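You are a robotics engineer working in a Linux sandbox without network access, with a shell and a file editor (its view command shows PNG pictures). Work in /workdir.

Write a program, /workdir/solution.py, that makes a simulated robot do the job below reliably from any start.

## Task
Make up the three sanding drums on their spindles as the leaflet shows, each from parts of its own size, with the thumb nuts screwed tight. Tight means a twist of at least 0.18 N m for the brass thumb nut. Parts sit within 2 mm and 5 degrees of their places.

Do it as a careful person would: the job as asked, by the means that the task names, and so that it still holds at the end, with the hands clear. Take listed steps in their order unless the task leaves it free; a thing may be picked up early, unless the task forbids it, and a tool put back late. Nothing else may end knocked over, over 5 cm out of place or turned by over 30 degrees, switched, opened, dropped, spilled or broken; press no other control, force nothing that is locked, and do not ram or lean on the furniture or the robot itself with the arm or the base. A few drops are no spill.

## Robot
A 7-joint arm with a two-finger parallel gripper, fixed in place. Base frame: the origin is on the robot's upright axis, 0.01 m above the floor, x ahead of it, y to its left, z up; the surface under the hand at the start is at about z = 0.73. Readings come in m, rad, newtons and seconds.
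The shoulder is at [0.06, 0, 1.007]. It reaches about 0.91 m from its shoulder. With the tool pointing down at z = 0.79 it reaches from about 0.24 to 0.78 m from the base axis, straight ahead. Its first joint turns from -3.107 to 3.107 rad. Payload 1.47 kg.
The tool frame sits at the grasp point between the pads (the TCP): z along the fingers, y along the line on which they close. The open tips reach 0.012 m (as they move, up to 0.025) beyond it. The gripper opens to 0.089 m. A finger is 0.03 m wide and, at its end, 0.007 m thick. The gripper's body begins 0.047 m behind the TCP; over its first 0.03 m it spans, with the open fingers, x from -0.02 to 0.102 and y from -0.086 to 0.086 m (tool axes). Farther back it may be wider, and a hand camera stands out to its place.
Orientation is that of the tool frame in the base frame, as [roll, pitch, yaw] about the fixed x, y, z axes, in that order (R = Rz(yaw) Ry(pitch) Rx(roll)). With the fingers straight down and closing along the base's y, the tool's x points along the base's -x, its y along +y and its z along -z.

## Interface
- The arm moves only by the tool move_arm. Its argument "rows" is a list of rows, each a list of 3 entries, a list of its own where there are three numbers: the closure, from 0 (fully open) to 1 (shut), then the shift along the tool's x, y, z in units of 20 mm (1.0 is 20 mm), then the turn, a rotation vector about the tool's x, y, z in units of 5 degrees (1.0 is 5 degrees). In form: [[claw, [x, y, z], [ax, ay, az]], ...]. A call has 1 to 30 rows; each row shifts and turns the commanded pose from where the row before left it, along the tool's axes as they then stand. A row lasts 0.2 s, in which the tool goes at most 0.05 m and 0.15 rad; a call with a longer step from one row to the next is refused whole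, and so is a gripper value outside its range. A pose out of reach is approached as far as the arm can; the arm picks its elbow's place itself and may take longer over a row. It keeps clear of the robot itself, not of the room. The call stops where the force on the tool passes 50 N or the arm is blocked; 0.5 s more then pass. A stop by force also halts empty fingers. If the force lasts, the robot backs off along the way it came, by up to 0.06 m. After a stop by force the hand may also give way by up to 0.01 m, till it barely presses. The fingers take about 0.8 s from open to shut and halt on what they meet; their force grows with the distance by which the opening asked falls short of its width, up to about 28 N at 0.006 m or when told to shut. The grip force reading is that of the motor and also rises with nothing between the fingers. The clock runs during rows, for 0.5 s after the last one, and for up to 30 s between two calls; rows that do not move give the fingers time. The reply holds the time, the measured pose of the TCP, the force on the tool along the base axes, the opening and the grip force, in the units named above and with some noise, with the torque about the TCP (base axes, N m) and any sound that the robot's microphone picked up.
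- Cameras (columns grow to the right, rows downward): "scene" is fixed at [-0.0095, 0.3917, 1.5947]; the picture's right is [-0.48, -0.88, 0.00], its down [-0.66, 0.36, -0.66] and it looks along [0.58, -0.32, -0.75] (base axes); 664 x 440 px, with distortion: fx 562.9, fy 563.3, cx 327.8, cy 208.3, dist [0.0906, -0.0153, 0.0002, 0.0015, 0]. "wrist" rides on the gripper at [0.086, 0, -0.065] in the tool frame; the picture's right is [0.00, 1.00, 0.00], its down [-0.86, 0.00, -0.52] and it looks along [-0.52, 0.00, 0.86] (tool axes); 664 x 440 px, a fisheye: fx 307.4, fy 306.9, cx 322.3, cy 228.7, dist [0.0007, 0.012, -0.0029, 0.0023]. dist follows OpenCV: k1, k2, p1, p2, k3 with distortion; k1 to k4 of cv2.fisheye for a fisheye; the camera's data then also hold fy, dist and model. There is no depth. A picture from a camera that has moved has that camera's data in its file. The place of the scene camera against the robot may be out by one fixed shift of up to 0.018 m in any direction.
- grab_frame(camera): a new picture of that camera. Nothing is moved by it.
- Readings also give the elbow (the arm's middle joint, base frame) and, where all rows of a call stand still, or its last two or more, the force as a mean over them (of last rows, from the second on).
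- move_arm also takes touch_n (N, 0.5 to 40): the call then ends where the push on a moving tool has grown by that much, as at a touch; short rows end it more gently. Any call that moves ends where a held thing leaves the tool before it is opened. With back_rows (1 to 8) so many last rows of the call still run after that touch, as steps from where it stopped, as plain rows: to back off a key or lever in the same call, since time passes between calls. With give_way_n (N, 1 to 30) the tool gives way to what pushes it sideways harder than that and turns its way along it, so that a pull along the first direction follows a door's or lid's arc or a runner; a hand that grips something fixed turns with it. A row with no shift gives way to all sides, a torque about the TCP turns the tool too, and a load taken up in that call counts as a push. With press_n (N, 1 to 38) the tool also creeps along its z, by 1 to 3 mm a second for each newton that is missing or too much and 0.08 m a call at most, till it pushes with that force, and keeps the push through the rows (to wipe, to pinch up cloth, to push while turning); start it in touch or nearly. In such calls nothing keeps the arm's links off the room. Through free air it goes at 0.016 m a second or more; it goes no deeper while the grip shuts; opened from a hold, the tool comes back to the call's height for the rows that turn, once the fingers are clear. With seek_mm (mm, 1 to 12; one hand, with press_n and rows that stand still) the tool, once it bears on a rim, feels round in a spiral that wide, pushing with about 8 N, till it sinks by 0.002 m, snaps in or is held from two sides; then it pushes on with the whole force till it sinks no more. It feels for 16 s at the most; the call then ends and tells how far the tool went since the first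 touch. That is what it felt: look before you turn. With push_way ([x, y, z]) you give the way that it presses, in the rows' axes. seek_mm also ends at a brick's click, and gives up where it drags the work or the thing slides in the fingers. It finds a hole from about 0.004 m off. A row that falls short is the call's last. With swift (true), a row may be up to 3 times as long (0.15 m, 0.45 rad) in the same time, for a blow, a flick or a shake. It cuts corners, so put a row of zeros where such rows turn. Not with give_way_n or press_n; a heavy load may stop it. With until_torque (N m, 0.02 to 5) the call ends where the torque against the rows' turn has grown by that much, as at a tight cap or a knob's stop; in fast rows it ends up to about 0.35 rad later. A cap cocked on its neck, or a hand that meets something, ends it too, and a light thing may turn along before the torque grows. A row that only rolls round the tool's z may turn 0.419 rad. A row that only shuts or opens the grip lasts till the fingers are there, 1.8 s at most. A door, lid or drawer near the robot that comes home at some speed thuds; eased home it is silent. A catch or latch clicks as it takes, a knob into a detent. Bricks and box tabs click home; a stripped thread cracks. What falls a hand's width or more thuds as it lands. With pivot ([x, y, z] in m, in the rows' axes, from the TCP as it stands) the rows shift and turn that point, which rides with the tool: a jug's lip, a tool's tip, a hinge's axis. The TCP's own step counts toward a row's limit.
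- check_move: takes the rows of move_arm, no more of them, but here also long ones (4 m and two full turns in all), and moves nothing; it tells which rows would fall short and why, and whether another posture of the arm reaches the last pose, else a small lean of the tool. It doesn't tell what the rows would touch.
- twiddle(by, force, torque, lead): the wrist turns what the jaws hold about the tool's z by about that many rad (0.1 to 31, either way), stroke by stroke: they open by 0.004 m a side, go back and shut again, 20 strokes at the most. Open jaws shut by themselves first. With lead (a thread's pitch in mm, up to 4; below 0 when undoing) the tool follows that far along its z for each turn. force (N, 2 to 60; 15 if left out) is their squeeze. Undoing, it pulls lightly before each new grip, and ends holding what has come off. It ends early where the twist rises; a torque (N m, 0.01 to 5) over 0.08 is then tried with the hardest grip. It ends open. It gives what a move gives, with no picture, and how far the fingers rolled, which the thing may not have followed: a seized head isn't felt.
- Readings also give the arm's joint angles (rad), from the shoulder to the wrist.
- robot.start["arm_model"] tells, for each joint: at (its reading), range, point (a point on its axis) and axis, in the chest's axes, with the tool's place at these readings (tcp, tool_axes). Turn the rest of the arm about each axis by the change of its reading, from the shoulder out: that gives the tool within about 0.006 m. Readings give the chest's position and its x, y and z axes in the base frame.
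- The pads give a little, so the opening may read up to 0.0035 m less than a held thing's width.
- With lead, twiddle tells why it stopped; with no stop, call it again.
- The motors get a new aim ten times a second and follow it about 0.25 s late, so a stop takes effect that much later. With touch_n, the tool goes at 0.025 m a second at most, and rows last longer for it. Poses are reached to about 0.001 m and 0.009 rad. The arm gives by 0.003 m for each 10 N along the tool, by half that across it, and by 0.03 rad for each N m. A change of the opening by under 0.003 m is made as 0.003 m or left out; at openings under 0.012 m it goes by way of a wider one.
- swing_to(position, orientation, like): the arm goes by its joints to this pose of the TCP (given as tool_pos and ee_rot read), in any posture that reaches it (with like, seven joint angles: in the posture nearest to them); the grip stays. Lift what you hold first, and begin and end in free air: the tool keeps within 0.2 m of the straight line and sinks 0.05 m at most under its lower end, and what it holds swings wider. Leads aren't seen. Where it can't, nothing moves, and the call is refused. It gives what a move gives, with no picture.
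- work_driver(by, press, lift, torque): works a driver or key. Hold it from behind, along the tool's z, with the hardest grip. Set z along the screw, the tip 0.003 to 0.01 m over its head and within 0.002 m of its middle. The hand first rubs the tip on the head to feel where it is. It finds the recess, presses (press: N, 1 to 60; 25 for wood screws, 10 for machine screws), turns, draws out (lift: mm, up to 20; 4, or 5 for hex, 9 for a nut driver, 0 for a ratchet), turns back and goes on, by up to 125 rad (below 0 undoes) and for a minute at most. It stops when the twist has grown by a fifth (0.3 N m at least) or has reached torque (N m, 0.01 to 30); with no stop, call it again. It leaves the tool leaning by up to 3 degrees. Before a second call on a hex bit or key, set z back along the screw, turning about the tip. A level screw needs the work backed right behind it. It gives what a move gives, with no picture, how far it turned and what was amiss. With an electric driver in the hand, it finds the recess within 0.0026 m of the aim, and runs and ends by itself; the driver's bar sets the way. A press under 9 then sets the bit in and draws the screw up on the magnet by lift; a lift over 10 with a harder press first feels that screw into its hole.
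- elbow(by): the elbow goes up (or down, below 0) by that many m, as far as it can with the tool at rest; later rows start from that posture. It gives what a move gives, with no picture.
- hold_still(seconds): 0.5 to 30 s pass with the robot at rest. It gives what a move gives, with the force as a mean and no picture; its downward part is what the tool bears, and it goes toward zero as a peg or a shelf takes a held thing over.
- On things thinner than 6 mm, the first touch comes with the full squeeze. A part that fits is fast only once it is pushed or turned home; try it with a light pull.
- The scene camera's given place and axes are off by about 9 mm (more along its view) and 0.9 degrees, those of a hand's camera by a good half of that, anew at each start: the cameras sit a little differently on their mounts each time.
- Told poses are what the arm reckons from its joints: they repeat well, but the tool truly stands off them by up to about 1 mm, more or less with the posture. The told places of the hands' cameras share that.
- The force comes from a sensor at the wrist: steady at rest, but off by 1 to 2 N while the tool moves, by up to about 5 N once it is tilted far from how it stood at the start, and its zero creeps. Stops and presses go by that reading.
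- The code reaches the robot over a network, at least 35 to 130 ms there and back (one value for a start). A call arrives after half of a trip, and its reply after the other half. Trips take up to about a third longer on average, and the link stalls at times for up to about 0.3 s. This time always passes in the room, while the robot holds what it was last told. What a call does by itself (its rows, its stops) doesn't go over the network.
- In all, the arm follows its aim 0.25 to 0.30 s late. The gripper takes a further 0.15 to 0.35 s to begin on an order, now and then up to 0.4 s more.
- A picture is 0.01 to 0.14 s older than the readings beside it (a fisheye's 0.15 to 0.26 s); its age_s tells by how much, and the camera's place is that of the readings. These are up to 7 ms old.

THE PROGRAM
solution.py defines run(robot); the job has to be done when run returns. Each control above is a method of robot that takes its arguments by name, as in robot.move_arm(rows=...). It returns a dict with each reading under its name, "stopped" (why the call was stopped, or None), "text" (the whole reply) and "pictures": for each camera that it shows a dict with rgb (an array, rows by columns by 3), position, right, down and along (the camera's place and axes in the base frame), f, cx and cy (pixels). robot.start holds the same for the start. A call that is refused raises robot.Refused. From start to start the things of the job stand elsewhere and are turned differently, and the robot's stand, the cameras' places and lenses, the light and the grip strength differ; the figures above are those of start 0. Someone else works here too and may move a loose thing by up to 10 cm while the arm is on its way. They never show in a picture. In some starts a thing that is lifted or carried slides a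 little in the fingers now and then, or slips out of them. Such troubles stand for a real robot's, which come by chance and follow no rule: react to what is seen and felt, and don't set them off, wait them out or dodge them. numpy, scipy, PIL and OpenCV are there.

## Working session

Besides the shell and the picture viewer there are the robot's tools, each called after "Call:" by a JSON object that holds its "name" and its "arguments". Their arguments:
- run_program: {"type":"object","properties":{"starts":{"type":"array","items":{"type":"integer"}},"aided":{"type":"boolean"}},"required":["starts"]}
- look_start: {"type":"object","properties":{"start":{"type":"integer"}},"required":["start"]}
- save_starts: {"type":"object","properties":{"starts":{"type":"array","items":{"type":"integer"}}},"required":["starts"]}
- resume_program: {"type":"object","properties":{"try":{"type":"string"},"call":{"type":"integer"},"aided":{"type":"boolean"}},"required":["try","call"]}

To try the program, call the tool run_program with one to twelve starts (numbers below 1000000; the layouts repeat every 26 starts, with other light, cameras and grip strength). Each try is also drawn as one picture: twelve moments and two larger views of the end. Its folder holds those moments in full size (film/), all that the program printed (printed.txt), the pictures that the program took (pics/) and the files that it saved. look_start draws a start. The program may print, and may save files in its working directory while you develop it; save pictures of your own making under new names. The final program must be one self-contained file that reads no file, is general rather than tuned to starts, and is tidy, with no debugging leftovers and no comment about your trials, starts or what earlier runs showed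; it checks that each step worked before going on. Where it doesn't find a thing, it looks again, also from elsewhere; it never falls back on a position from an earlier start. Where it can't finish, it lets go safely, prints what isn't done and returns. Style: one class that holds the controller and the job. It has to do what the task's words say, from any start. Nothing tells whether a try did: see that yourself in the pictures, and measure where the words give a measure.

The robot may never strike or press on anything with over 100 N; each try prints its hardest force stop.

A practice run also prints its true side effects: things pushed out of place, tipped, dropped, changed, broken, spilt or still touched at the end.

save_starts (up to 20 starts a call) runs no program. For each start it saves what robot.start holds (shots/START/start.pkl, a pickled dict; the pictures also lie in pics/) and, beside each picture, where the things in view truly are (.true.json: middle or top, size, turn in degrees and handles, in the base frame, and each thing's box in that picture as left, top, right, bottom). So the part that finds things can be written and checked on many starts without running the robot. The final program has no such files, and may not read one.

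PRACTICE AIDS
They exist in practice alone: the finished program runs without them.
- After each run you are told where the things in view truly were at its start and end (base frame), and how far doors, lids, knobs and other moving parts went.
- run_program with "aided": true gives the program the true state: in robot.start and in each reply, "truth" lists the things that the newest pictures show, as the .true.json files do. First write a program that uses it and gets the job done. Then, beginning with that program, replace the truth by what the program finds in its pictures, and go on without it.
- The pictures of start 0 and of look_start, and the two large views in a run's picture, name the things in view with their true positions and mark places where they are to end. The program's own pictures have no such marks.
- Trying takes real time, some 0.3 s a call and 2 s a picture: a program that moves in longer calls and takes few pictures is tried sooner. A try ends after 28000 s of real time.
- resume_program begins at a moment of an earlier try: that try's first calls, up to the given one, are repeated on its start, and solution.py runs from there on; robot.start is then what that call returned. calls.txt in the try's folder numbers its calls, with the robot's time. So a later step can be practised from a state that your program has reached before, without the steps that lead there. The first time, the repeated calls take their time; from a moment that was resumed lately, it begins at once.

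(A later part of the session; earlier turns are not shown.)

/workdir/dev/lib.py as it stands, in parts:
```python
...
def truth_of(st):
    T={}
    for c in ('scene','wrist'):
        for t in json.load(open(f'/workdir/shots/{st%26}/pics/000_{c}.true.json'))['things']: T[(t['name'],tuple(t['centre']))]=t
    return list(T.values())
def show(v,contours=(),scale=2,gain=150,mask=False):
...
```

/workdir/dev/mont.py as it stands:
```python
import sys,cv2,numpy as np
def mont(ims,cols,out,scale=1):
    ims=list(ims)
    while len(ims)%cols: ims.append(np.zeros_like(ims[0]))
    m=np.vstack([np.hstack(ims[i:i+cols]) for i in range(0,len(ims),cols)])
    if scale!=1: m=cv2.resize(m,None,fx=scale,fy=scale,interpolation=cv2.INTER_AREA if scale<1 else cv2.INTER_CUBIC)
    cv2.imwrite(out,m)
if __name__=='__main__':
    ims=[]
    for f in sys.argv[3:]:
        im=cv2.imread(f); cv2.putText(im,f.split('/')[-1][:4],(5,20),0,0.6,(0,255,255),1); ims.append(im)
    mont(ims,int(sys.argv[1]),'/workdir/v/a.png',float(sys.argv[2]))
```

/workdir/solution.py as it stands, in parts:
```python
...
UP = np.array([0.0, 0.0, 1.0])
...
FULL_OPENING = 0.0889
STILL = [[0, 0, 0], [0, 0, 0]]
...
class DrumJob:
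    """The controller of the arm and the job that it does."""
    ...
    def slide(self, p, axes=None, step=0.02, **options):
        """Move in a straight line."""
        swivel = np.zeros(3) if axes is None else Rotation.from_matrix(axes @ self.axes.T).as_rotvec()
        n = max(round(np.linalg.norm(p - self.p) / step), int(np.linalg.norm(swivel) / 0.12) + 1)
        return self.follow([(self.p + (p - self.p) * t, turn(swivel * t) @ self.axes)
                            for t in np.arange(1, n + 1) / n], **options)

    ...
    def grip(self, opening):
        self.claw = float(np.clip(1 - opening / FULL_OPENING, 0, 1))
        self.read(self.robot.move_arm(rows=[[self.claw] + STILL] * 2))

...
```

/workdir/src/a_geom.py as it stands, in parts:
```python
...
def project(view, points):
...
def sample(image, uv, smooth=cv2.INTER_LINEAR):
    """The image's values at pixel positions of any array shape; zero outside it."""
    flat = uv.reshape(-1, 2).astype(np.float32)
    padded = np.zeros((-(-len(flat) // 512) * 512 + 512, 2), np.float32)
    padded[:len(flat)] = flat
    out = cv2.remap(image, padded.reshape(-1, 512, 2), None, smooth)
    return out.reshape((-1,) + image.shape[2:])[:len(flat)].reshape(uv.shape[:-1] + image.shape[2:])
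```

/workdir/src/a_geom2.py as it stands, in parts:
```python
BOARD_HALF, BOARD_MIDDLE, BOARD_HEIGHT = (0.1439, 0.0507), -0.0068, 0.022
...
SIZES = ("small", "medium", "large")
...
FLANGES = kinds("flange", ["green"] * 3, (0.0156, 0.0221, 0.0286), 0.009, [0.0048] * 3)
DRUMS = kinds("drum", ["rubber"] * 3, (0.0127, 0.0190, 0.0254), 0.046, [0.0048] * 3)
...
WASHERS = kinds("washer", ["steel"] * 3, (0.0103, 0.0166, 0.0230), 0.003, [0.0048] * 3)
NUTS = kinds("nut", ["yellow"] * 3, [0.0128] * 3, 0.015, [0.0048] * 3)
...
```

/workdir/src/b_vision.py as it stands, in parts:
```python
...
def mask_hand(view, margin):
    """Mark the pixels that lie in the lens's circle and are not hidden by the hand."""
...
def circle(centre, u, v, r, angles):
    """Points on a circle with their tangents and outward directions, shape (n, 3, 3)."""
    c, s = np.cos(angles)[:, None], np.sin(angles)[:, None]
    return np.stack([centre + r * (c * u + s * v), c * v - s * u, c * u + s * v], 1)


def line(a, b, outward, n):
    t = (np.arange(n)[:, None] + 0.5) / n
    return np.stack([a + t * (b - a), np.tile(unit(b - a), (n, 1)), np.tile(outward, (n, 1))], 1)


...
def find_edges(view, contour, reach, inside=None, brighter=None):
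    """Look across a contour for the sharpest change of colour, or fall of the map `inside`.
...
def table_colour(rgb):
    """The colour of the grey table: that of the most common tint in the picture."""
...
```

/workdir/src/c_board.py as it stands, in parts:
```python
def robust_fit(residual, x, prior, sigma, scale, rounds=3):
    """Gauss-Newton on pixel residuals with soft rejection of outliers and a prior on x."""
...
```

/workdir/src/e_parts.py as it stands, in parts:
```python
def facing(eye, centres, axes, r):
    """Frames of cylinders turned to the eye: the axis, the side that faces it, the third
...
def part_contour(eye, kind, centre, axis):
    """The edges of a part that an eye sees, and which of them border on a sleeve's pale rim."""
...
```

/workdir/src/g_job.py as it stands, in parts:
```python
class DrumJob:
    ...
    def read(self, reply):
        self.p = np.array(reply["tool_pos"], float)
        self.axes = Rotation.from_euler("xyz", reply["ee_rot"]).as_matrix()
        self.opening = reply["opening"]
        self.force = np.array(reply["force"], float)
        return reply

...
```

Call:
{"name": "resume_program", "arguments": {"try": "007_start11", "call": 409}}

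```text
start 11: the program ran to its end; ended at 763 s after 5 calls; force stops 0; side effects: none; picture: runs/008_start11/film.png
truly, at the start (base frame, m): small flange middle [0.635, 0.326, 0.748], turned -102.0 degrees; small rubber drum middle [0.424, 0.099, 0.766], turned 43.0 degrees; small sanding sleeve middle [0.687, -0.156, 0.766], turned -78.0 degrees; small washer middle [0.709, 0.103, 0.759], turned -88.0 degrees; medium flange middle [0.401, 0.417, 0.748], turned 31.0 degrees; medium rubber drum middle [0.558, 0.4, 0.766], turned -11.0 degrees; medium sanding sleeve middle [0.621, -0.096, 0.766], turned -136.0 degrees; medium washer middle [0.714, 0.038, 0.759], turned -81.0 degrees; large flange middle [0.504, 0.008, 0.748], turned 70.0 degrees; large rubber drum middle [0.466, 0.285, 0.766], turned 142.0 degrees; large sanding sleeve middle [0.512, -0.27, 0.766], turned 81.0 degrees; large washer middle [0.704, 0.18, 0.759], turned -86.0 degrees; brass thumb nut middle [0.463, -0.156, 0.751], turned 108.0 degrees; brass thumb nut middle [0.706, -0.083, 0.751], turned 50.0 degrees; brass thumb nut middle [0.723, -0.019, 0.751], turned -173.0 degrees
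truly, at the end (base frame, m): small flange middle [0.603, 0.203, 0.77], turned -89.0 degrees; small rubber drum middle [0.603, 0.204, 0.797], turned 76.0 degrees; small sanding sleeve middle [0.604, 0.205, 0.797], turned -15.0 degrees; small washer middle [0.603, 0.204, 0.821], turned -133.0 degrees; medium rubber drum middle [0.609, 0.114, 0.797], turned -9.0 degrees; medium sanding sleeve middle [0.609, 0.114, 0.797], turned -77.0 degrees; medium washer middle [0.609, 0.114, 0.822], turned -130.0 degrees; large flange middle [0.614, 0.019, 0.77], turned 120.0 degrees; large sanding sleeve middle [0.615, 0.019, 0.797], turned 161.0 degrees; brass thumb nut middle [0.463, -0.156, 0.751], turned 108.0 degrees; brass thumb nut middle [0.706, -0.083, 0.751], turned 50.0 degrees; brass thumb nut middle [0.603, 0.204, 0.83], turned -134.0 degrees; sanding drum leaflet middle [0.897, 0.127, 0.876], turned -86.0 degrees; steel spacer middle [0.558, 0.552, 0.75], turned -86.0 degrees; knurled brass cap middle [0.616, 0.555, 0.75], turned -86.0 degrees; steel spacer middle [0.506, 0.548, 0.75], turned -86.0 degrees
[0.6022 0.2037 0.8609] 0.0252
{'stopped': None, 't': 676.2, 'tool_pos': [0.6024, 0.2039, 0.8583], 'ee_rot': [-3.138, -0.009, -2.48], 'force': [-0.2, 0.5, 0.2], 'mean force': [-0.63, 0.63, 0.15], 'moment': [-0.07, -0.04, 0.02], 'opening': 0.0381, 'gripper_force': 0.0, 'fingers rolled': 19.024, 'strokes': 7}
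t: 676.2
tool_pos: [0.6024, 0.2039, 0.8583]
ee_rot: [-3.138, -0.009, -2.48]
force: [-0.2, 0.5, 0.2]
mean force: [-0.63, 0.63, 0.15]
moment: [-0.07, -0.04, 0.02]
opening: 0.0381
gripper_force: 0.0
joint angles: [0.609, 0.499, -0.293, 1.71, 0.162, 0.965, 2.737]
elbow: [0.2201, 0.0929, 1.2398]
chest position: [-0.0, -0.0001, 1.007]
chest axes: [[1.0, 0.0, 0.0], [0.0, 1.0, 0.0], [0.0, 0.0, 1.0]]
fingers rolled: 19.024
strokes: 7
{'stopped': None, 't': 737.6, 'tool_pos': [0.6027, 0.204, 0.8567], 'ee_rot': [3.131, -0.012, -2.48], 'force': [-0.6, 0.6, -0.3], 'mean force': [-0.58, 0.57, -0.35], 'moment': [-0.09, -0.09, 0.01], 'opening': 0.0381, 'gripper_force': 0.1, 'fingers rolled': 15.708, 'strokes': 6}
t: 737.6
tool_pos: [0.6027, 0.204, 0.8567]
ee_rot: [3.131, -0.012, -2.48]
force: [-0.6, 0.6, -0.3]
mean force: [-0.58, 0.57, -0.35]
moment: [-0.09, -0.09, 0.01]
opening: 0.0381
gripper_force: 0.1
joint angles: [0.635, 0.511, -0.328, 1.702, 0.199, 0.976, 2.71]
elbow: [0.2199, 0.0972, 1.238]
chest position: [-0.0, -0.0001, 1.007]
chest axes: [[1.0, 0.0, 0.0], [0.0, 1.0, 0.0], [0.0, 0.0, 1.0]]
fingers rolled: 15.708
strokes: 6
{'stopped': 'the twist at the wrist rose to the torque asked for', 't': 762.1, 'tool_pos': [0.6029, 0.2042, 0.8564], 'ee_rot': [3.126, -0.007, -1.615], 'force': [-0.5, 0.6, -0.5], 'mean force': [-0.56, 0.54, -0.4], 'moment': [-0.08, -0.07, 0.01], 'opening': 0.0381, 'gripper_force': 0.1, 'fingers rolled': 2.705, 'strokes': 3}
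t: 762.1
tool_pos: [0.6029, 0.2042, 0.8564]
ee_rot: [3.126, -0.007, -1.615]
force: [-0.5, 0.6, -0.5]
mean force: [-0.56, 0.54, -0.4]
moment: [-0.08, -0.07, 0.01]
opening: 0.0381
gripper_force: 0.1
joint angles: [0.518, 0.499, -0.187, 1.698, 0.106, 0.97, 1.906]
elbow: [0.2259, 0.083, 1.2401]
chest position: [-0.0, -0.0001, 1.007]
chest axes: [[1.0, 0.0, 0.0], [0.0, 1.0, 0.0], [0.0, 0.0, 1.0]]
fingers rolled: 2.705
strokes: 3
stopped: the twist at the wrist rose to the torque asked for
```

View /workdir/runs/008_start11/film.png

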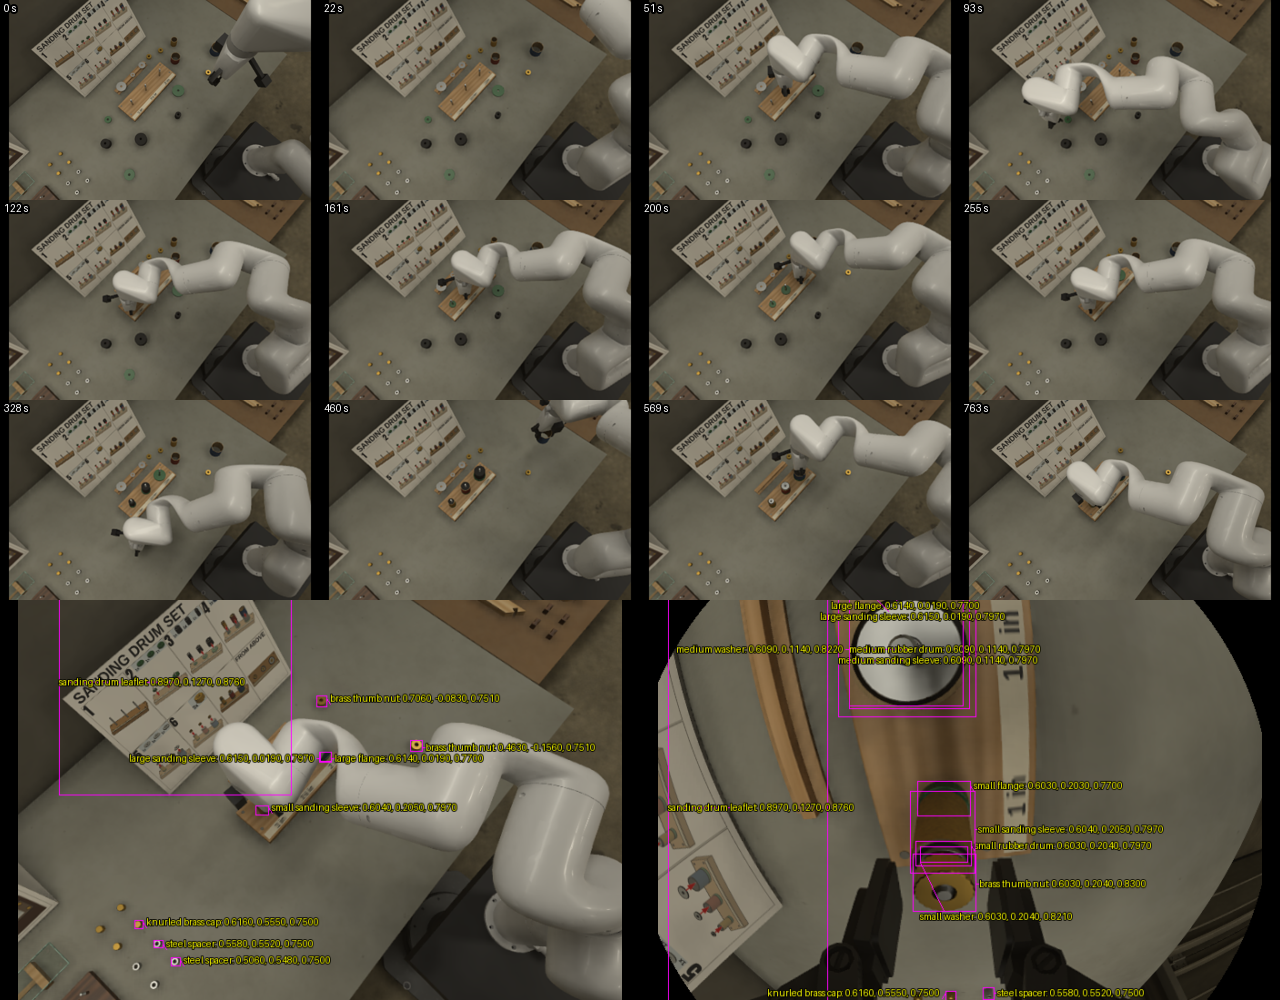

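```bash
cd /workdir && ls runs/008_start11 runs/008_start11/* | head -40; cat runs/007_start11/printed.txt | tail -12
```

```text
runs/008_start11/calls.txt
runs/008_start11/film.png
runs/008_start11/printed.txt
runs/008_start11/solution.py

runs/008_start11:
calls.txt
film
film.png
pics
printed.txt
solution.py

runs/008_start11/film:
00_0s.png
01_22s.png
02_51s.png
03_93s.png
04_122s.png
05_161s.png
06_200s.png
07_255s.png
08_328s.png
09_460s.png
10_569s.png
11_763s.png

runs/008_start11/pics:
455_wrist.json
455_wrist.png
462_wrist.json
462_wrist.png
large washer near [0.0563 0.5302 0.    ] 0.6666666666666666
 at True [-0.1367  0.4834 -0.1864]
 grip 0.046 0.0445 16.6 [-0.3  1.   0.1]
 hold [-0.47    0.     21.2294] [ 0.1714  0.1636 -0.6348] [-0.0004  0.0015 -1.    ] 0.8936170212765957 0.0445
 aim [ 0.3326 -0.7344  2.8594]
 down False [ 0.1326 -0.3344  0.3594] [0.  0.7 0.9]
small nut near [ 0.2278 -0.1961 -0.    ] 0.5543478260869565
 at True [-0.7823  0.2333 -0.2763]
 grip 0.0256 0.0252 16.7 [-0.3  1.1  0.2]
 hold [ 0.7128  0.     22.8485] [-1.0645 -0.1079  0.7778] [ 0.0008  0.0028 -1.    ] 0.5161290322580645 0.0252
 aim [ 0.1855 -0.5717  3.0402]
 down False [-0.1145 -0.0717  7.4402] [-0.4  0.9  0.5]
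```

```bash
cd /workdir && tail -7 runs/008_start11/calls.txt && cat > dev/exp2.py <<'EOF'

np.set_printoptions(precision=4,suppress=True,linewidth=200)
def run(robot):
    j=DrumJob(robot)
    j.claw=1-j.opening/FULL_OPENING
    j.slide(j.p-0.003*UP)
    j.grip(0.0)
    for sgn,n in ((1,14),(-1,22)):
        out=[]
        for k in range(n):
            r=robot.move_arm(rows=[[1,[0,0,0],[0,0,0.4*sgn]]]+[[1]+STILL]*2)
            out.append((round(np.degrees(r['ee_rot'][2]),1),r['moment'][2]))
            if 'sound' in r['text']: print(r['text'][-100:])
        print(out)
    r=robot.twiddle(by=31,force=15,torque=0.4,lead=1.25); print(r['text'][-120:])
    r=robot.twiddle(by=31,force=15,torque=0.6,lead=1.25); print(r['text'][-120:])
    r=robot.twiddle(by=31,force=15,torque=1.0,lead=1.25); print(r['text'][-120:])
    r=robot.twiddle(by=31,force=15,torque=2.0,lead=1.25); print(r['text'][-120:])
EOF
cat src/*.py dev/exp2.py > solution.py
```

```text
408 612.0 s hold_still
409 612.1 s grab_frame
410 676.2 s twiddle
411 737.6 s twiddle
412 762.1 s twiddle
413 763.2 s hold_still
414 763.2 s grab_frame
```

Call:
{"name": "resume_program", "arguments": {"try": "008_start11", "call": 412}}

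```text
start 11: the program ran to its end; ended at 1030 s after 42 calls; force stops 0; side effects: none; picture: runs/009_start11/film.png
truly, at the start (base frame, m): small flange middle [0.635, 0.326, 0.748], turned -102.0 degrees; small rubber drum middle [0.424, 0.099, 0.766], turned 43.0 degrees; small sanding sleeve middle [0.687, -0.156, 0.766], turned -78.0 degrees; small washer middle [0.709, 0.103, 0.759], turned -88.0 degrees; medium flange middle [0.401, 0.417, 0.748], turned 31.0 degrees; medium rubber drum middle [0.558, 0.4, 0.766], turned -11.0 degrees; medium sanding sleeve middle [0.621, -0.096, 0.766], turned -136.0 degrees; medium washer middle [0.714, 0.038, 0.759], turned -81.0 degrees; large flange middle [0.504, 0.008, 0.748], turned 70.0 degrees; large rubber drum middle [0.466, 0.285, 0.766], turned 142.0 degrees; large sanding sleeve middle [0.512, -0.27, 0.766], turned 81.0 degrees; large washer middle [0.704, 0.18, 0.759], turned -86.0 degrees; brass thumb nut middle [0.463, -0.156, 0.751], turned 108.0 degrees; brass thumb nut middle [0.706, -0.083, 0.751], turned 50.0 degrees; brass thumb nut middle [0.723, -0.019, 0.751], turned -173.0 degrees
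truly, at the end (base frame, m): small flange middle [0.603, 0.203, 0.77], turned -90.0 degrees; small rubber drum middle [0.603, 0.204, 0.797], turned 73.0 degrees; small sanding sleeve middle [0.604, 0.205, 0.797], turned -16.0 degrees; small washer middle [0.603, 0.204, 0.821], turned -138.0 degrees; medium rubber drum middle [0.609, 0.114, 0.797], turned -9.0 degrees; medium sanding sleeve middle [0.609, 0.114, 0.797], turned -77.0 degrees; medium washer middle [0.609, 0.114, 0.822], turned -130.0 degrees; large flange middle [0.614, 0.019, 0.77], turned 120.0 degrees; large sanding sleeve middle [0.615, 0.019, 0.797], turned 161.0 degrees; brass thumb nut middle [0.463, -0.156, 0.751], turned 108.0 degrees; brass thumb nut middle [0.706, -0.083, 0.751], turned 50.0 degrees; brass thumb nut middle [0.603, 0.204, 0.83], turned -145.0 degrees; sanding drum leaflet middle [0.897, 0.127, 0.876], turned -86.0 degrees; steel spacer middle [0.558, 0.552, 0.75], turned -86.0 degrees; knurled brass cap middle [0.616, 0.555, 0.75], turned -86.0 degrees; steel spacer middle [0.506, 0.548, 0.75], turned -86.0 degrees
[(np.float64(-94.0), 0.28), (np.float64(-95.8), 0.15), (np.float64(-98.1), 0.18), (np.float64(-99.9), 0.15), (np.float64(-102.0), 0.13), (np.float64(-104.1), 0.24), (np.float64(-106.0), 0.14), (np.float64(-107.9), 0.16), (np.float64(-110.2), 0.12), (np.float64(-112.1), 0.08), (np.float64(-114.1), 0.06), (np.float64(-116.1), 0.08), (np.float64(-118.2), -0.01), (np.float64(-120.1), 0.15)]
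[(np.float64(-118.7), -0.15), (np.float64(-116.6), -0.18), (np.float64(-114.8), -0.08), (np.float64(-112.7), -0.13), (np.float64(-110.8), -0.15), (np.float64(-108.5), -0.08), (np.float64(-106.6), -0.07), (np.float64(-104.6), -0.06), (np.float64(-102.7), -0.06), (np.float64(-100.6), -0.06), (np.float64(-98.5), -0.02), (np.float64(-96.3), -0.01), (np.float64(-94.4), -0.02), (np.float64(-92.5), -0.02), (np.float64(-90.3), -0.01), (np.float64(-88.3), 0.0), (np.float64(-86.3), -0.01), (np.float64(-84.6), -0.01), (np.float64(-82.4), -0.01), (np.float64(-80.4), -0.01), (np.float64(-78.4), -0.01), (np.float64(-76.4), -0.01)]
[-0.0, -0.0001, 1.007]
chest axes: [[1.0, 0.0, 0.0], [0.0, 1.0, 0.0], [0.0, 0.0, 1.0]]
fingers rolled: 14.137
strokes: 7
 [-0.0, -0.0001, 1.007]
chest axes: [[1.0, 0.0, 0.0], [0.0, 1.0, 0.0], [0.0, 0.0, 1.0]]
fingers rolled: 8.831
strokes: 7
[-0.0, -0.0001, 1.007]
chest axes: [[1.0, 0.0, 0.0], [0.0, 1.0, 0.0], [0.0, 0.0, 1.0]]
fingers rolled: 16.232
strokes: 6
0], [0.0, 0.0, 1.0]]
fingers rolled: 4.433
strokes: 4
stopped: it turns too hard, or the strokes slip, at about 0.37 N m
```

```bash
cd /workdir && cat > dev/exp2.py <<'EOF'

np.set_printoptions(precision=4,suppress=True,linewidth=200)
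def run(robot):
    j=DrumJob(robot)
    def nut():
        t=robot.grab_frame(camera='wrist')['truth']
        return [{k:v for k,v in x.items() if k not in('box','name','size')} for x in t if 'nut' in x['name'] and x['centre'][2]>0.8]
    print(nut())
    for rep in range(2):
        for tq in (0.07,0.12,0.18,0.22,0.26,0.3,0.34) if rep==0 else (0.26,0.26,0.26):
            r=robot.twiddle(by=6,force=15,torque=tq,lead=1.25); print(tq,r['fingers rolled'],r['strokes'],r['stopped'],nut())
        r=robot.twiddle(by=-2,force=30,torque=1,lead=-1.25); print('undo',r['fingers rolled'],r['strokes'],r['stopped'],nut())
EOF
cat src/*.py dev/exp2.py > solution.py
```

```text
(no output)
```

Call:
{"name": "resume_program", "arguments": {"try": "008_start11", "call": 411, "aided": true}}

```text
start 11: the program ran to its end; ended at 937 s after 25 calls; force stops 0; side effects: none; picture: runs/010_start11/film.png
truly, at the start (base frame, m): small flange middle [0.635, 0.326, 0.748], turned -102.0 degrees; small rubber drum middle [0.424, 0.099, 0.766], turned 43.0 degrees; small sanding sleeve middle [0.687, -0.156, 0.766], turned -78.0 degrees; small washer middle [0.709, 0.103, 0.759], turned -88.0 degrees; medium flange middle [0.401, 0.417, 0.748], turned 31.0 degrees; medium rubber drum middle [0.558, 0.4, 0.766], turned -11.0 degrees; medium sanding sleeve middle [0.621, -0.096, 0.766], turned -136.0 degrees; medium washer middle [0.714, 0.038, 0.759], turned -81.0 degrees; large flange middle [0.504, 0.008, 0.748], turned 70.0 degrees; large rubber drum middle [0.466, 0.285, 0.766], turned 142.0 degrees; large sanding sleeve middle [0.512, -0.27, 0.766], turned 81.0 degrees; large washer middle [0.704, 0.18, 0.759], turned -86.0 degrees; brass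 thumb nut middle [0.463, -0.156, 0.751], turned 108.0 degrees; brass thumb nut middle [0.706, -0.083, 0.751], turned 50.0 degrees; brass thumb nut middle [0.723, -0.019, 0.751], turned -173.0 degrees
truly, at the end (base frame, m): small flange middle [0.603, 0.203, 0.77], turned -89.0 degrees; small rubber drum middle [0.603, 0.204, 0.797], turned 74.0 degrees; small sanding sleeve middle [0.604, 0.205, 0.797], turned -16.0 degrees; small washer middle [0.603, 0.204, 0.822], turned -136.0 degrees; medium flange middle [0.609, 0.114, 0.77], turned 27.0 degrees; medium rubber drum middle [0.609, 0.114, 0.797], turned -9.0 degrees; medium sanding sleeve middle [0.609, 0.114, 0.797], turned -77.0 degrees; medium washer middle [0.609, 0.114, 0.822], turned -130.0 degrees; large flange middle [0.614, 0.019, 0.77], turned 120.0 degrees; large rubber drum middle [0.615, 0.019, 0.797], turned 155.0 degrees; large sanding sleeve middle [0.615, 0.019, 0.797], turned 161.0 degrees; large washer middle [0.614, 0.019, 0.822], turned -132.0 degrees; brass thumb nut middle [0.463, -0.156, 0.751], turned 108.0 degrees; brass thumb nut middle [0.706, -0.083, 0.751], turned 50.0 degrees; brass thumb nut middle [0.603, 0.204, 0.831], turned -90.0 degrees; sanding drum leaflet middle [0.897, 0.127, 0.876], turned -86.0 degrees
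[{'centre': [0.603, 0.204, 0.831], 'yaw': 53.0, 'tilt': 0, 'foot_top_z': [0.824, 0.839]}]
0.07 2.705 3 the twist at the wrist rose to the torque asked for [{'centre': [0.603, 0.204, 0.83], 'yaw': -120.0, 'tilt': 0, 'foot_top_z': [0.823, 0.838]}]
0.12 0.017 2 the twist at the wrist rose to the torque asked for [{'centre': [0.603, 0.204, 0.83], 'yaw': -122.0, 'tilt': 0, 'foot_top_z': [0.823, 0.838]}]
0.18 0.017 2 the twist at the wrist rose to the torque asked for [{'centre': [0.603, 0.204, 0.83], 'yaw': -128.0, 'tilt': 0, 'foot_top_z': [0.823, 0.838]}]
0.22 0.017 2 the twist at the wrist rose to the torque asked for [{'centre': [0.603, 0.204, 0.83], 'yaw': -131.0, 'tilt': 0, 'foot_top_z': [0.823, 0.838]}]
0.26 0.017 2 the twist at the wrist rose to the torque asked for [{'centre': [0.603, 0.204, 0.83], 'yaw': -133.0, 'tilt': 0, 'foot_top_z': [0.823, 0.838]}]
0.3 0.017 2 the twist at the wrist rose to the torque asked for [{'centre': [0.603, 0.204, 0.83], 'yaw': -133.0, 'tilt': 0, 'foot_top_z': [0.823, 0.838]}]
0.34 6.004 3 None [{'centre': [0.603, 0.204, 0.83], 'yaw': -137.0, 'tilt': 0, 'foot_top_z': [0.823, 0.838]}]
undo -2.007 2 None [{'centre': [0.603, 0.204, 0.831], 'yaw': -67.0, 'tilt': 0, 'foot_top_z': [0.823, 0.838]}]
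0.26 6.004 3 None [{'centre': [0.603, 0.204, 0.83], 'yaw': -136.0, 'tilt': 0, 'foot_top_z': [0.823, 0.838]}]
0.26 0.017 2 the twist at the wrist rose to the torque asked for [{'centre': [0.603, 0.204, 0.83], 'yaw': -136.0, 'tilt': 0, 'foot_top_z': [0.823, 0.838]}]
0.26 2.077 3 the twist at the wrist rose to the torque asked for [{'centre': [0.603, 0.204, 0.83], 'yaw': -137.0, 'tilt': 0, 'foot_top_z': [0.823, 0.838]}]
undo -2.007 2 None [{'centre': [0.603, 0.204, 0.831], 'yaw': -90.0, 'tilt': 0, 'foot_top_z': [0.823, 0.838]}]
```

```bash
cd /workdir && cat >> dev/lib.py <<'EOF'
def revive(d):
    v=Record(**d); b=v.rgb.astype(np.float32)/table_colour(v.rgb)
    v.tone=cv2.GaussianBlur(b,(0,0),0.7); v.light=cv2.GaussianBlur(b**2.2,(0,0),0.7); v.maps={}; mask_hand(v,1); return v
EOF
cat > dev/t_hand.py <<'EOF'
exec(open('/workdir/dev/lib.py').read())
board,mount,LOG=pickle.load(open('/workdir/runs/007_start11/log.pkl','rb'))
ims=[]
for tag,k,c,d in LOG:
    v=revive(d)
    if tag=='shut':
        hold=(c-v.tool_p)@v.tool_axes; hold[1]=0
    if tag in('shut','over') and (k.size=='small' or k.size=='large' and k.name in('sleeve',)):
        cc=v.tool_p+v.tool_axes@hold
        ims.append(show(v,[part_contour(v.p,k,cc,UP)[0]],2,170,True)[330:800,420:870])
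mont(ims,4,'/workdir/v/a.png',0.9)
EOF
python3 dev/t_hand.py
```

```text
(no output)
```

View /workdir/v/a.png

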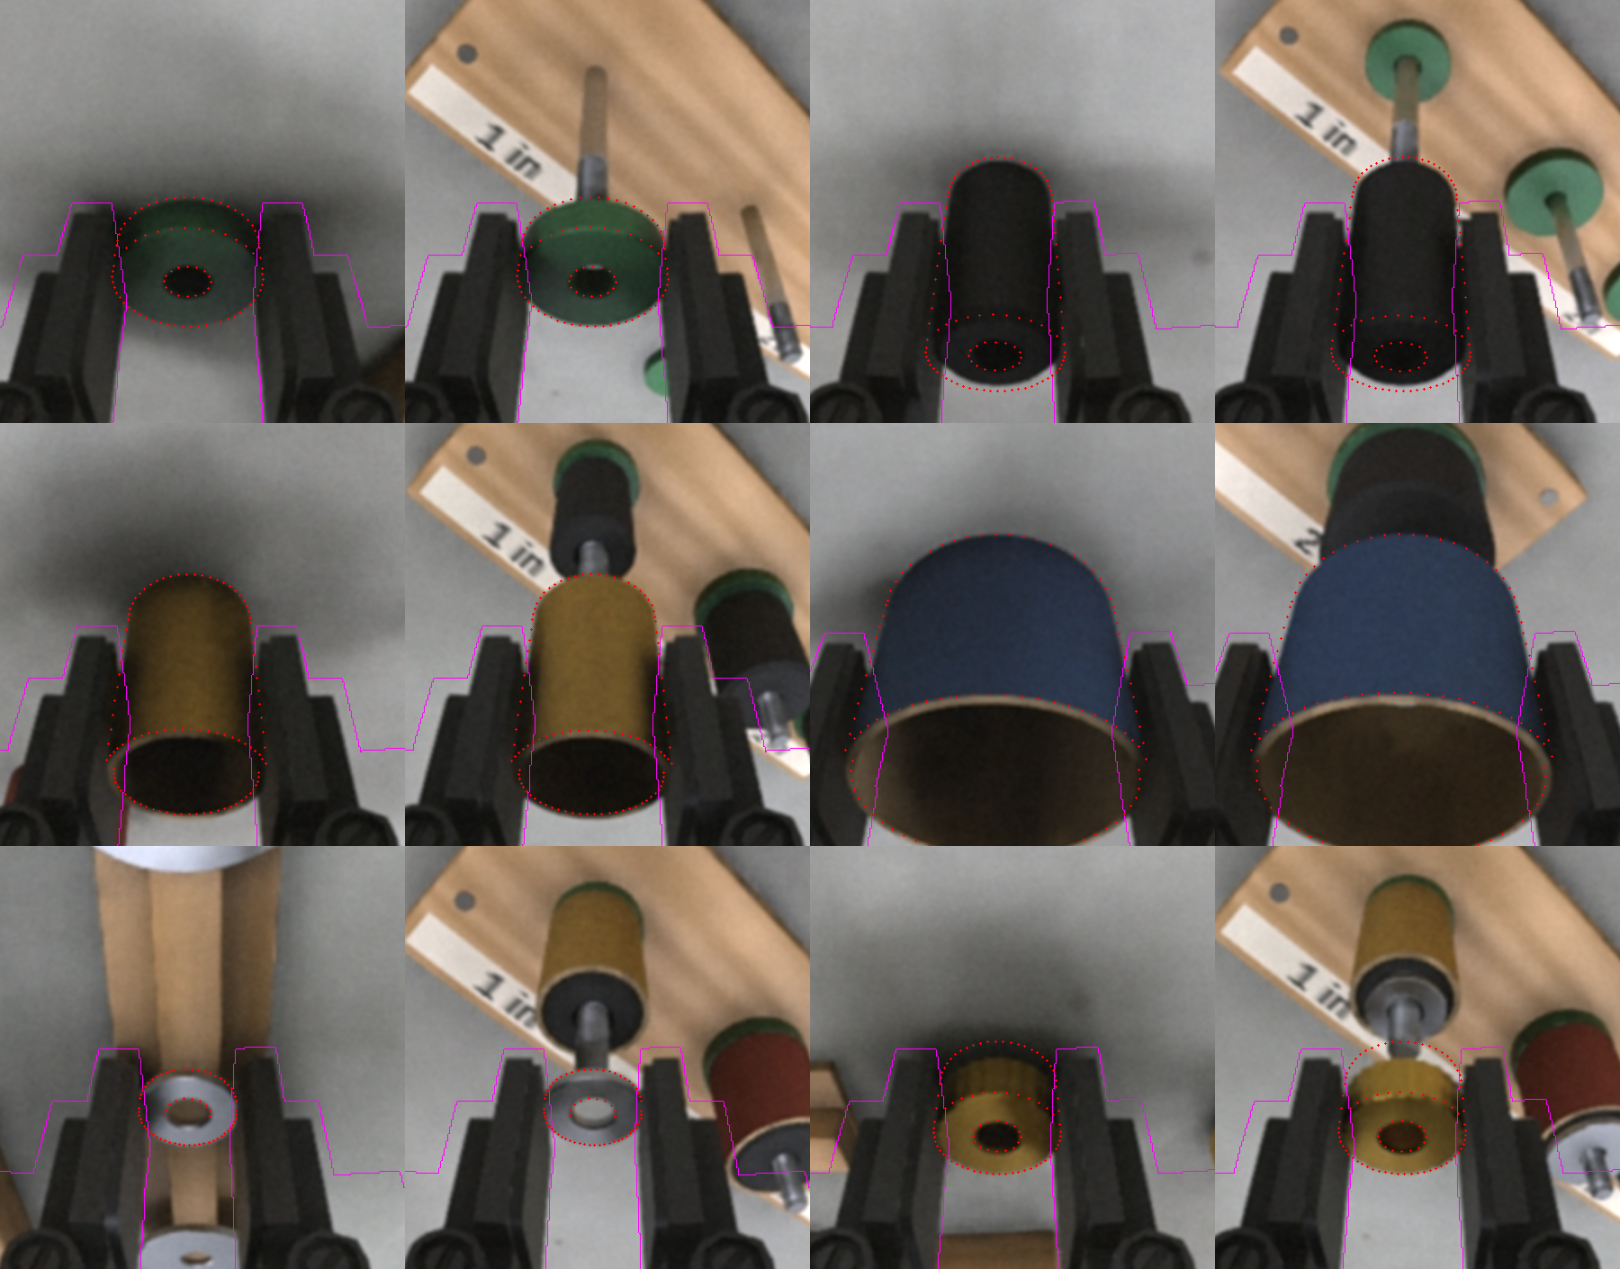

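```bash
cd /workdir && cat > dev/t_nut.py <<'EOF'
exec(open('/workdir/dev/lib.py').read())
board,mount,LOG=pickle.load(open('/workdir/runs/007_start11/log.pkl','rb'))
ims=[]
nuts=[np.array(x) for x in ([0.463,-0.156,0.751],[0.706,-0.083,0.751],[0.723,-0.019,0.751])]
C=[]
for tag,k,c,d in LOG:
    v=revive(d)
    if k.name=='nut':
        if tag=='shut': hold=(c-v.tool_p)@v.tool_axes
        cc=c if tag in('near','shut') else v.tool_p+v.tool_axes@hold
        C.append((0,v,cc))
    else:
        for n in nuts:
            if sample(v.clear,project(v,n),0): C.append((np.linalg.norm(v.p-n),v,n))
C.sort(key=lambda x:x[0])
for d,v,c in C[:8]:
    u=project(v,c); s=int(307*0.024/np.linalg.norm(v.p-c)*1.1)
    im=cv2.getRectSubPix(v.rgb[:,:,::-1].copy(),(2*s,2*s),tuple(map(float,u)))
    ims.append(cv2.resize(np.clip(im*1.7,0,255).astype(np.uint8),(400,400),interpolation=cv2.INTER_CUBIC))
mont(ims,4,'/workdir/v/a.png',1)
print([t for t in truth_of(11) if 'nut' in t['name']][0])
EOF
python3 dev/t_nut.py
```

```text
{'name': 'brass thumb nut', 'centre': [0.463, -0.156, 0.751], 'size': [0.026, 0.026, 0.015], 'yaw': 108.0, 'tilt': 0, 'foot_top_z': [0.743, 0.758], 'box': [219, 163, 237, 180]}
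```

View /workdir/v/a.png

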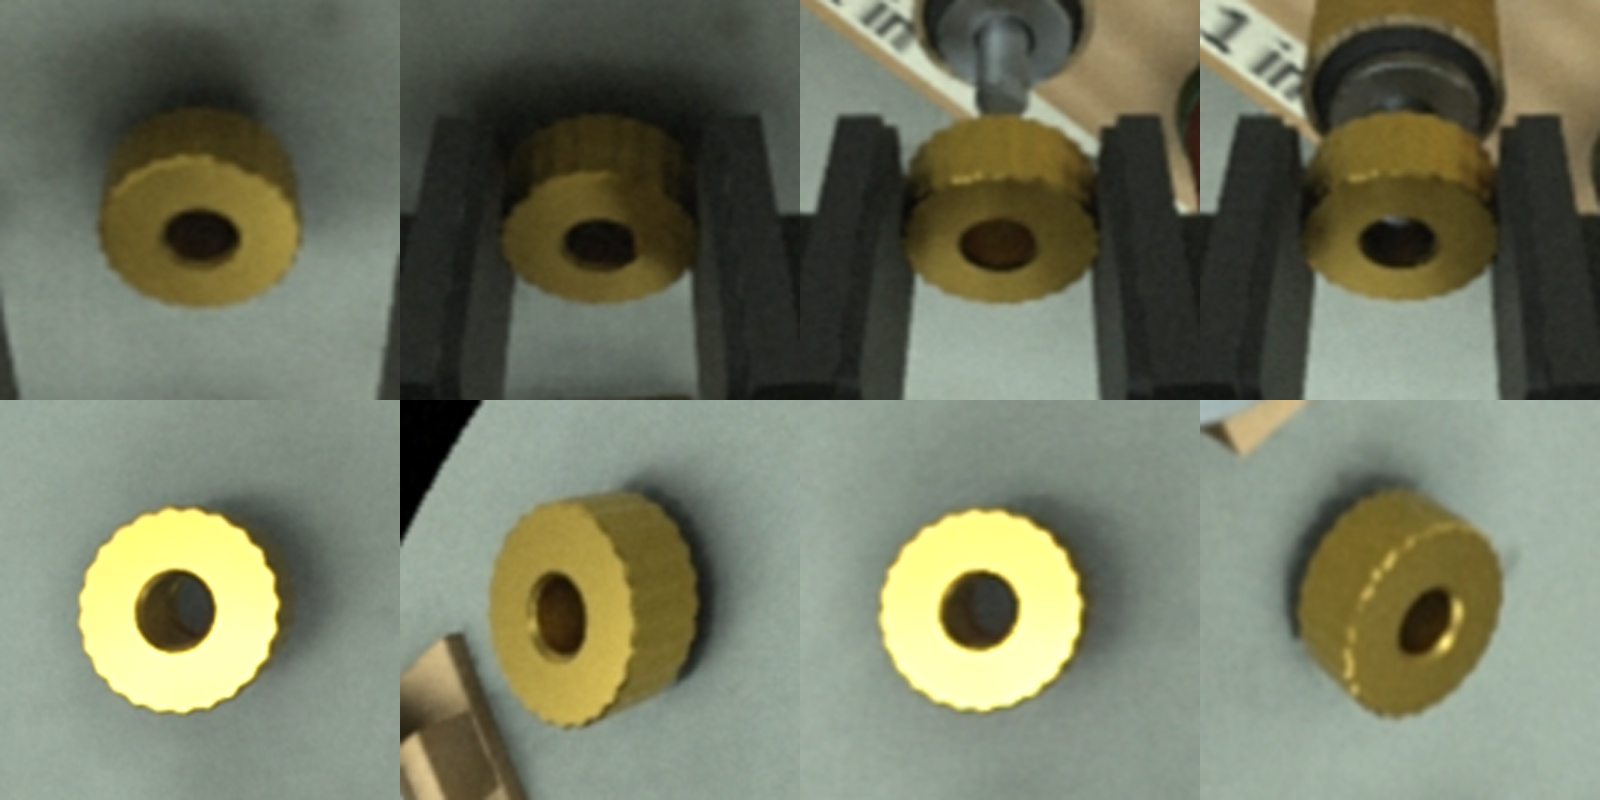

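```bash
cd /workdir && cat > dev/t_nut2.py <<'EOF'
exec(open('/workdir/dev/lib.py').read())
board,mount,LOG=pickle.load(open('/workdir/runs/007_start11/log.pkl','rb'))
table=board[2]-BOARD_HEIGHT
V=[(tag,k,c,revive(d)) for tag,k,c,d in LOG]
def fit(views,c,z_top,z_foot,r,bore,sleeve=False):
    x=prior=np.array([c[0],c[1],z_top,z_foot,r,r,bore,r])
    def cont(v,x):
        top=np.r_[x[:2],x[2]]; foot=np.r_[x[:2],x[3]]
        a,u,w,half=facing(v.p,top,UP,r)
        half=max(half,0.3)
        near, far = np.linspace(-half, half, 24), np.linspace(half, 2 * np.pi - half, 32)
        side=[np.cos(half) * u + s * np.sin(half) * w for s in (-1, 1)]
        return np.concatenate([circle(top,u,w,x[4],far),circle(foot,u,w,x[4],near),circle(top,u,w,x[6],np.arange(16)*np.pi/8),circle(top,u,w,x[7],near*0.7)]+[line(foot+x[5]*s,top+x[5]*s,s,8) for s in side])
    for reach in (4,3,2,2):
        F=[find_edges(v,cont(v,x),reach) for v in views]
        res=lambda x: np.concatenate([(((project(v,cont(v,x)[:,0])-uv)*n).sum(1))[g] for v,(uv,n,s,g) in zip(views,F)])
        x=robust_fit(res,x,prior,np.full(8,0.003),0.4*reach)
    return x,(np.abs(res(x))<0.8).mean()
for t in truth_of(11):
    nm=t['name']; c=np.array(t['centre'])
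    for ks,key in ((NUTS,'nut'),(DRUMS,'rubber'),(FLANGES,'flange'),(WASHERS,'washer')):
        if key in nm:
            k=ks[SIZES.index(nm.split()[0])] if key!='nut' else ks[0]
            vs=[]
            for tag,kk,cc,v in V:
                if np.linalg.norm(cc-c)<0.01 and tag=='shut': break
                if sample(v.clear,project(v,c),0) and np.linalg.norm(v.p-c)<0.25: vs.append(v)
            if len(vs)<2: continue
            x,a=fit(vs,c,c[2]+k.h/2,c[2]-k.h/2+(0.0035 if key=='nut' else 0),k.r,k.bore)
            print(nm,len(vs),'top,foot',(x[2:4]-table)*1000,'rim,side,bore,nearrim',x[4:]*1000,round(a,2))
EOF
python3 dev/t_nut2.py
```

```text
small washer 17 top,foot [16.8523 16.5332] rim,side,bore,nearrim [10.3484 10.3369  4.9161 10.4573] 0.91
medium rubber drum 7 top,foot [44.1541  1.1234] rim,side,bore,nearrim [18.9048 19.0519  4.1863 19.3806] 0.9
medium washer 23 top,foot [16.823  16.7091] rim,side,bore,nearrim [16.6515 16.6614  4.9284 16.6689] 0.92
large rubber drum 4 top,foot [44.5893  1.6181] rim,side,bore,nearrim [25.3001 25.4876  4.1227 25.5706] 0.86
large washer 27 top,foot [16.9494 16.9567] rim,side,bore,nearrim [23.0682 23.0473  4.963  23.0776] 0.96
brass thumb nut 2 top,foot [15.7811  5.662 ] rim,side,bore,nearrim [12.5689 12.6938  3.4537 13.5147] 0.96
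brass thumb nut 14 top,foot [15.1409  4.5141] rim,side,bore,nearrim [12.3289 12.8157  5.1229 12.1594] 0.75
brass thumb nut 23 top,foot [14.6208  4.6408] rim,side,bore,nearrim [12.6619 12.7358  4.831  11.9602] 0.78
```

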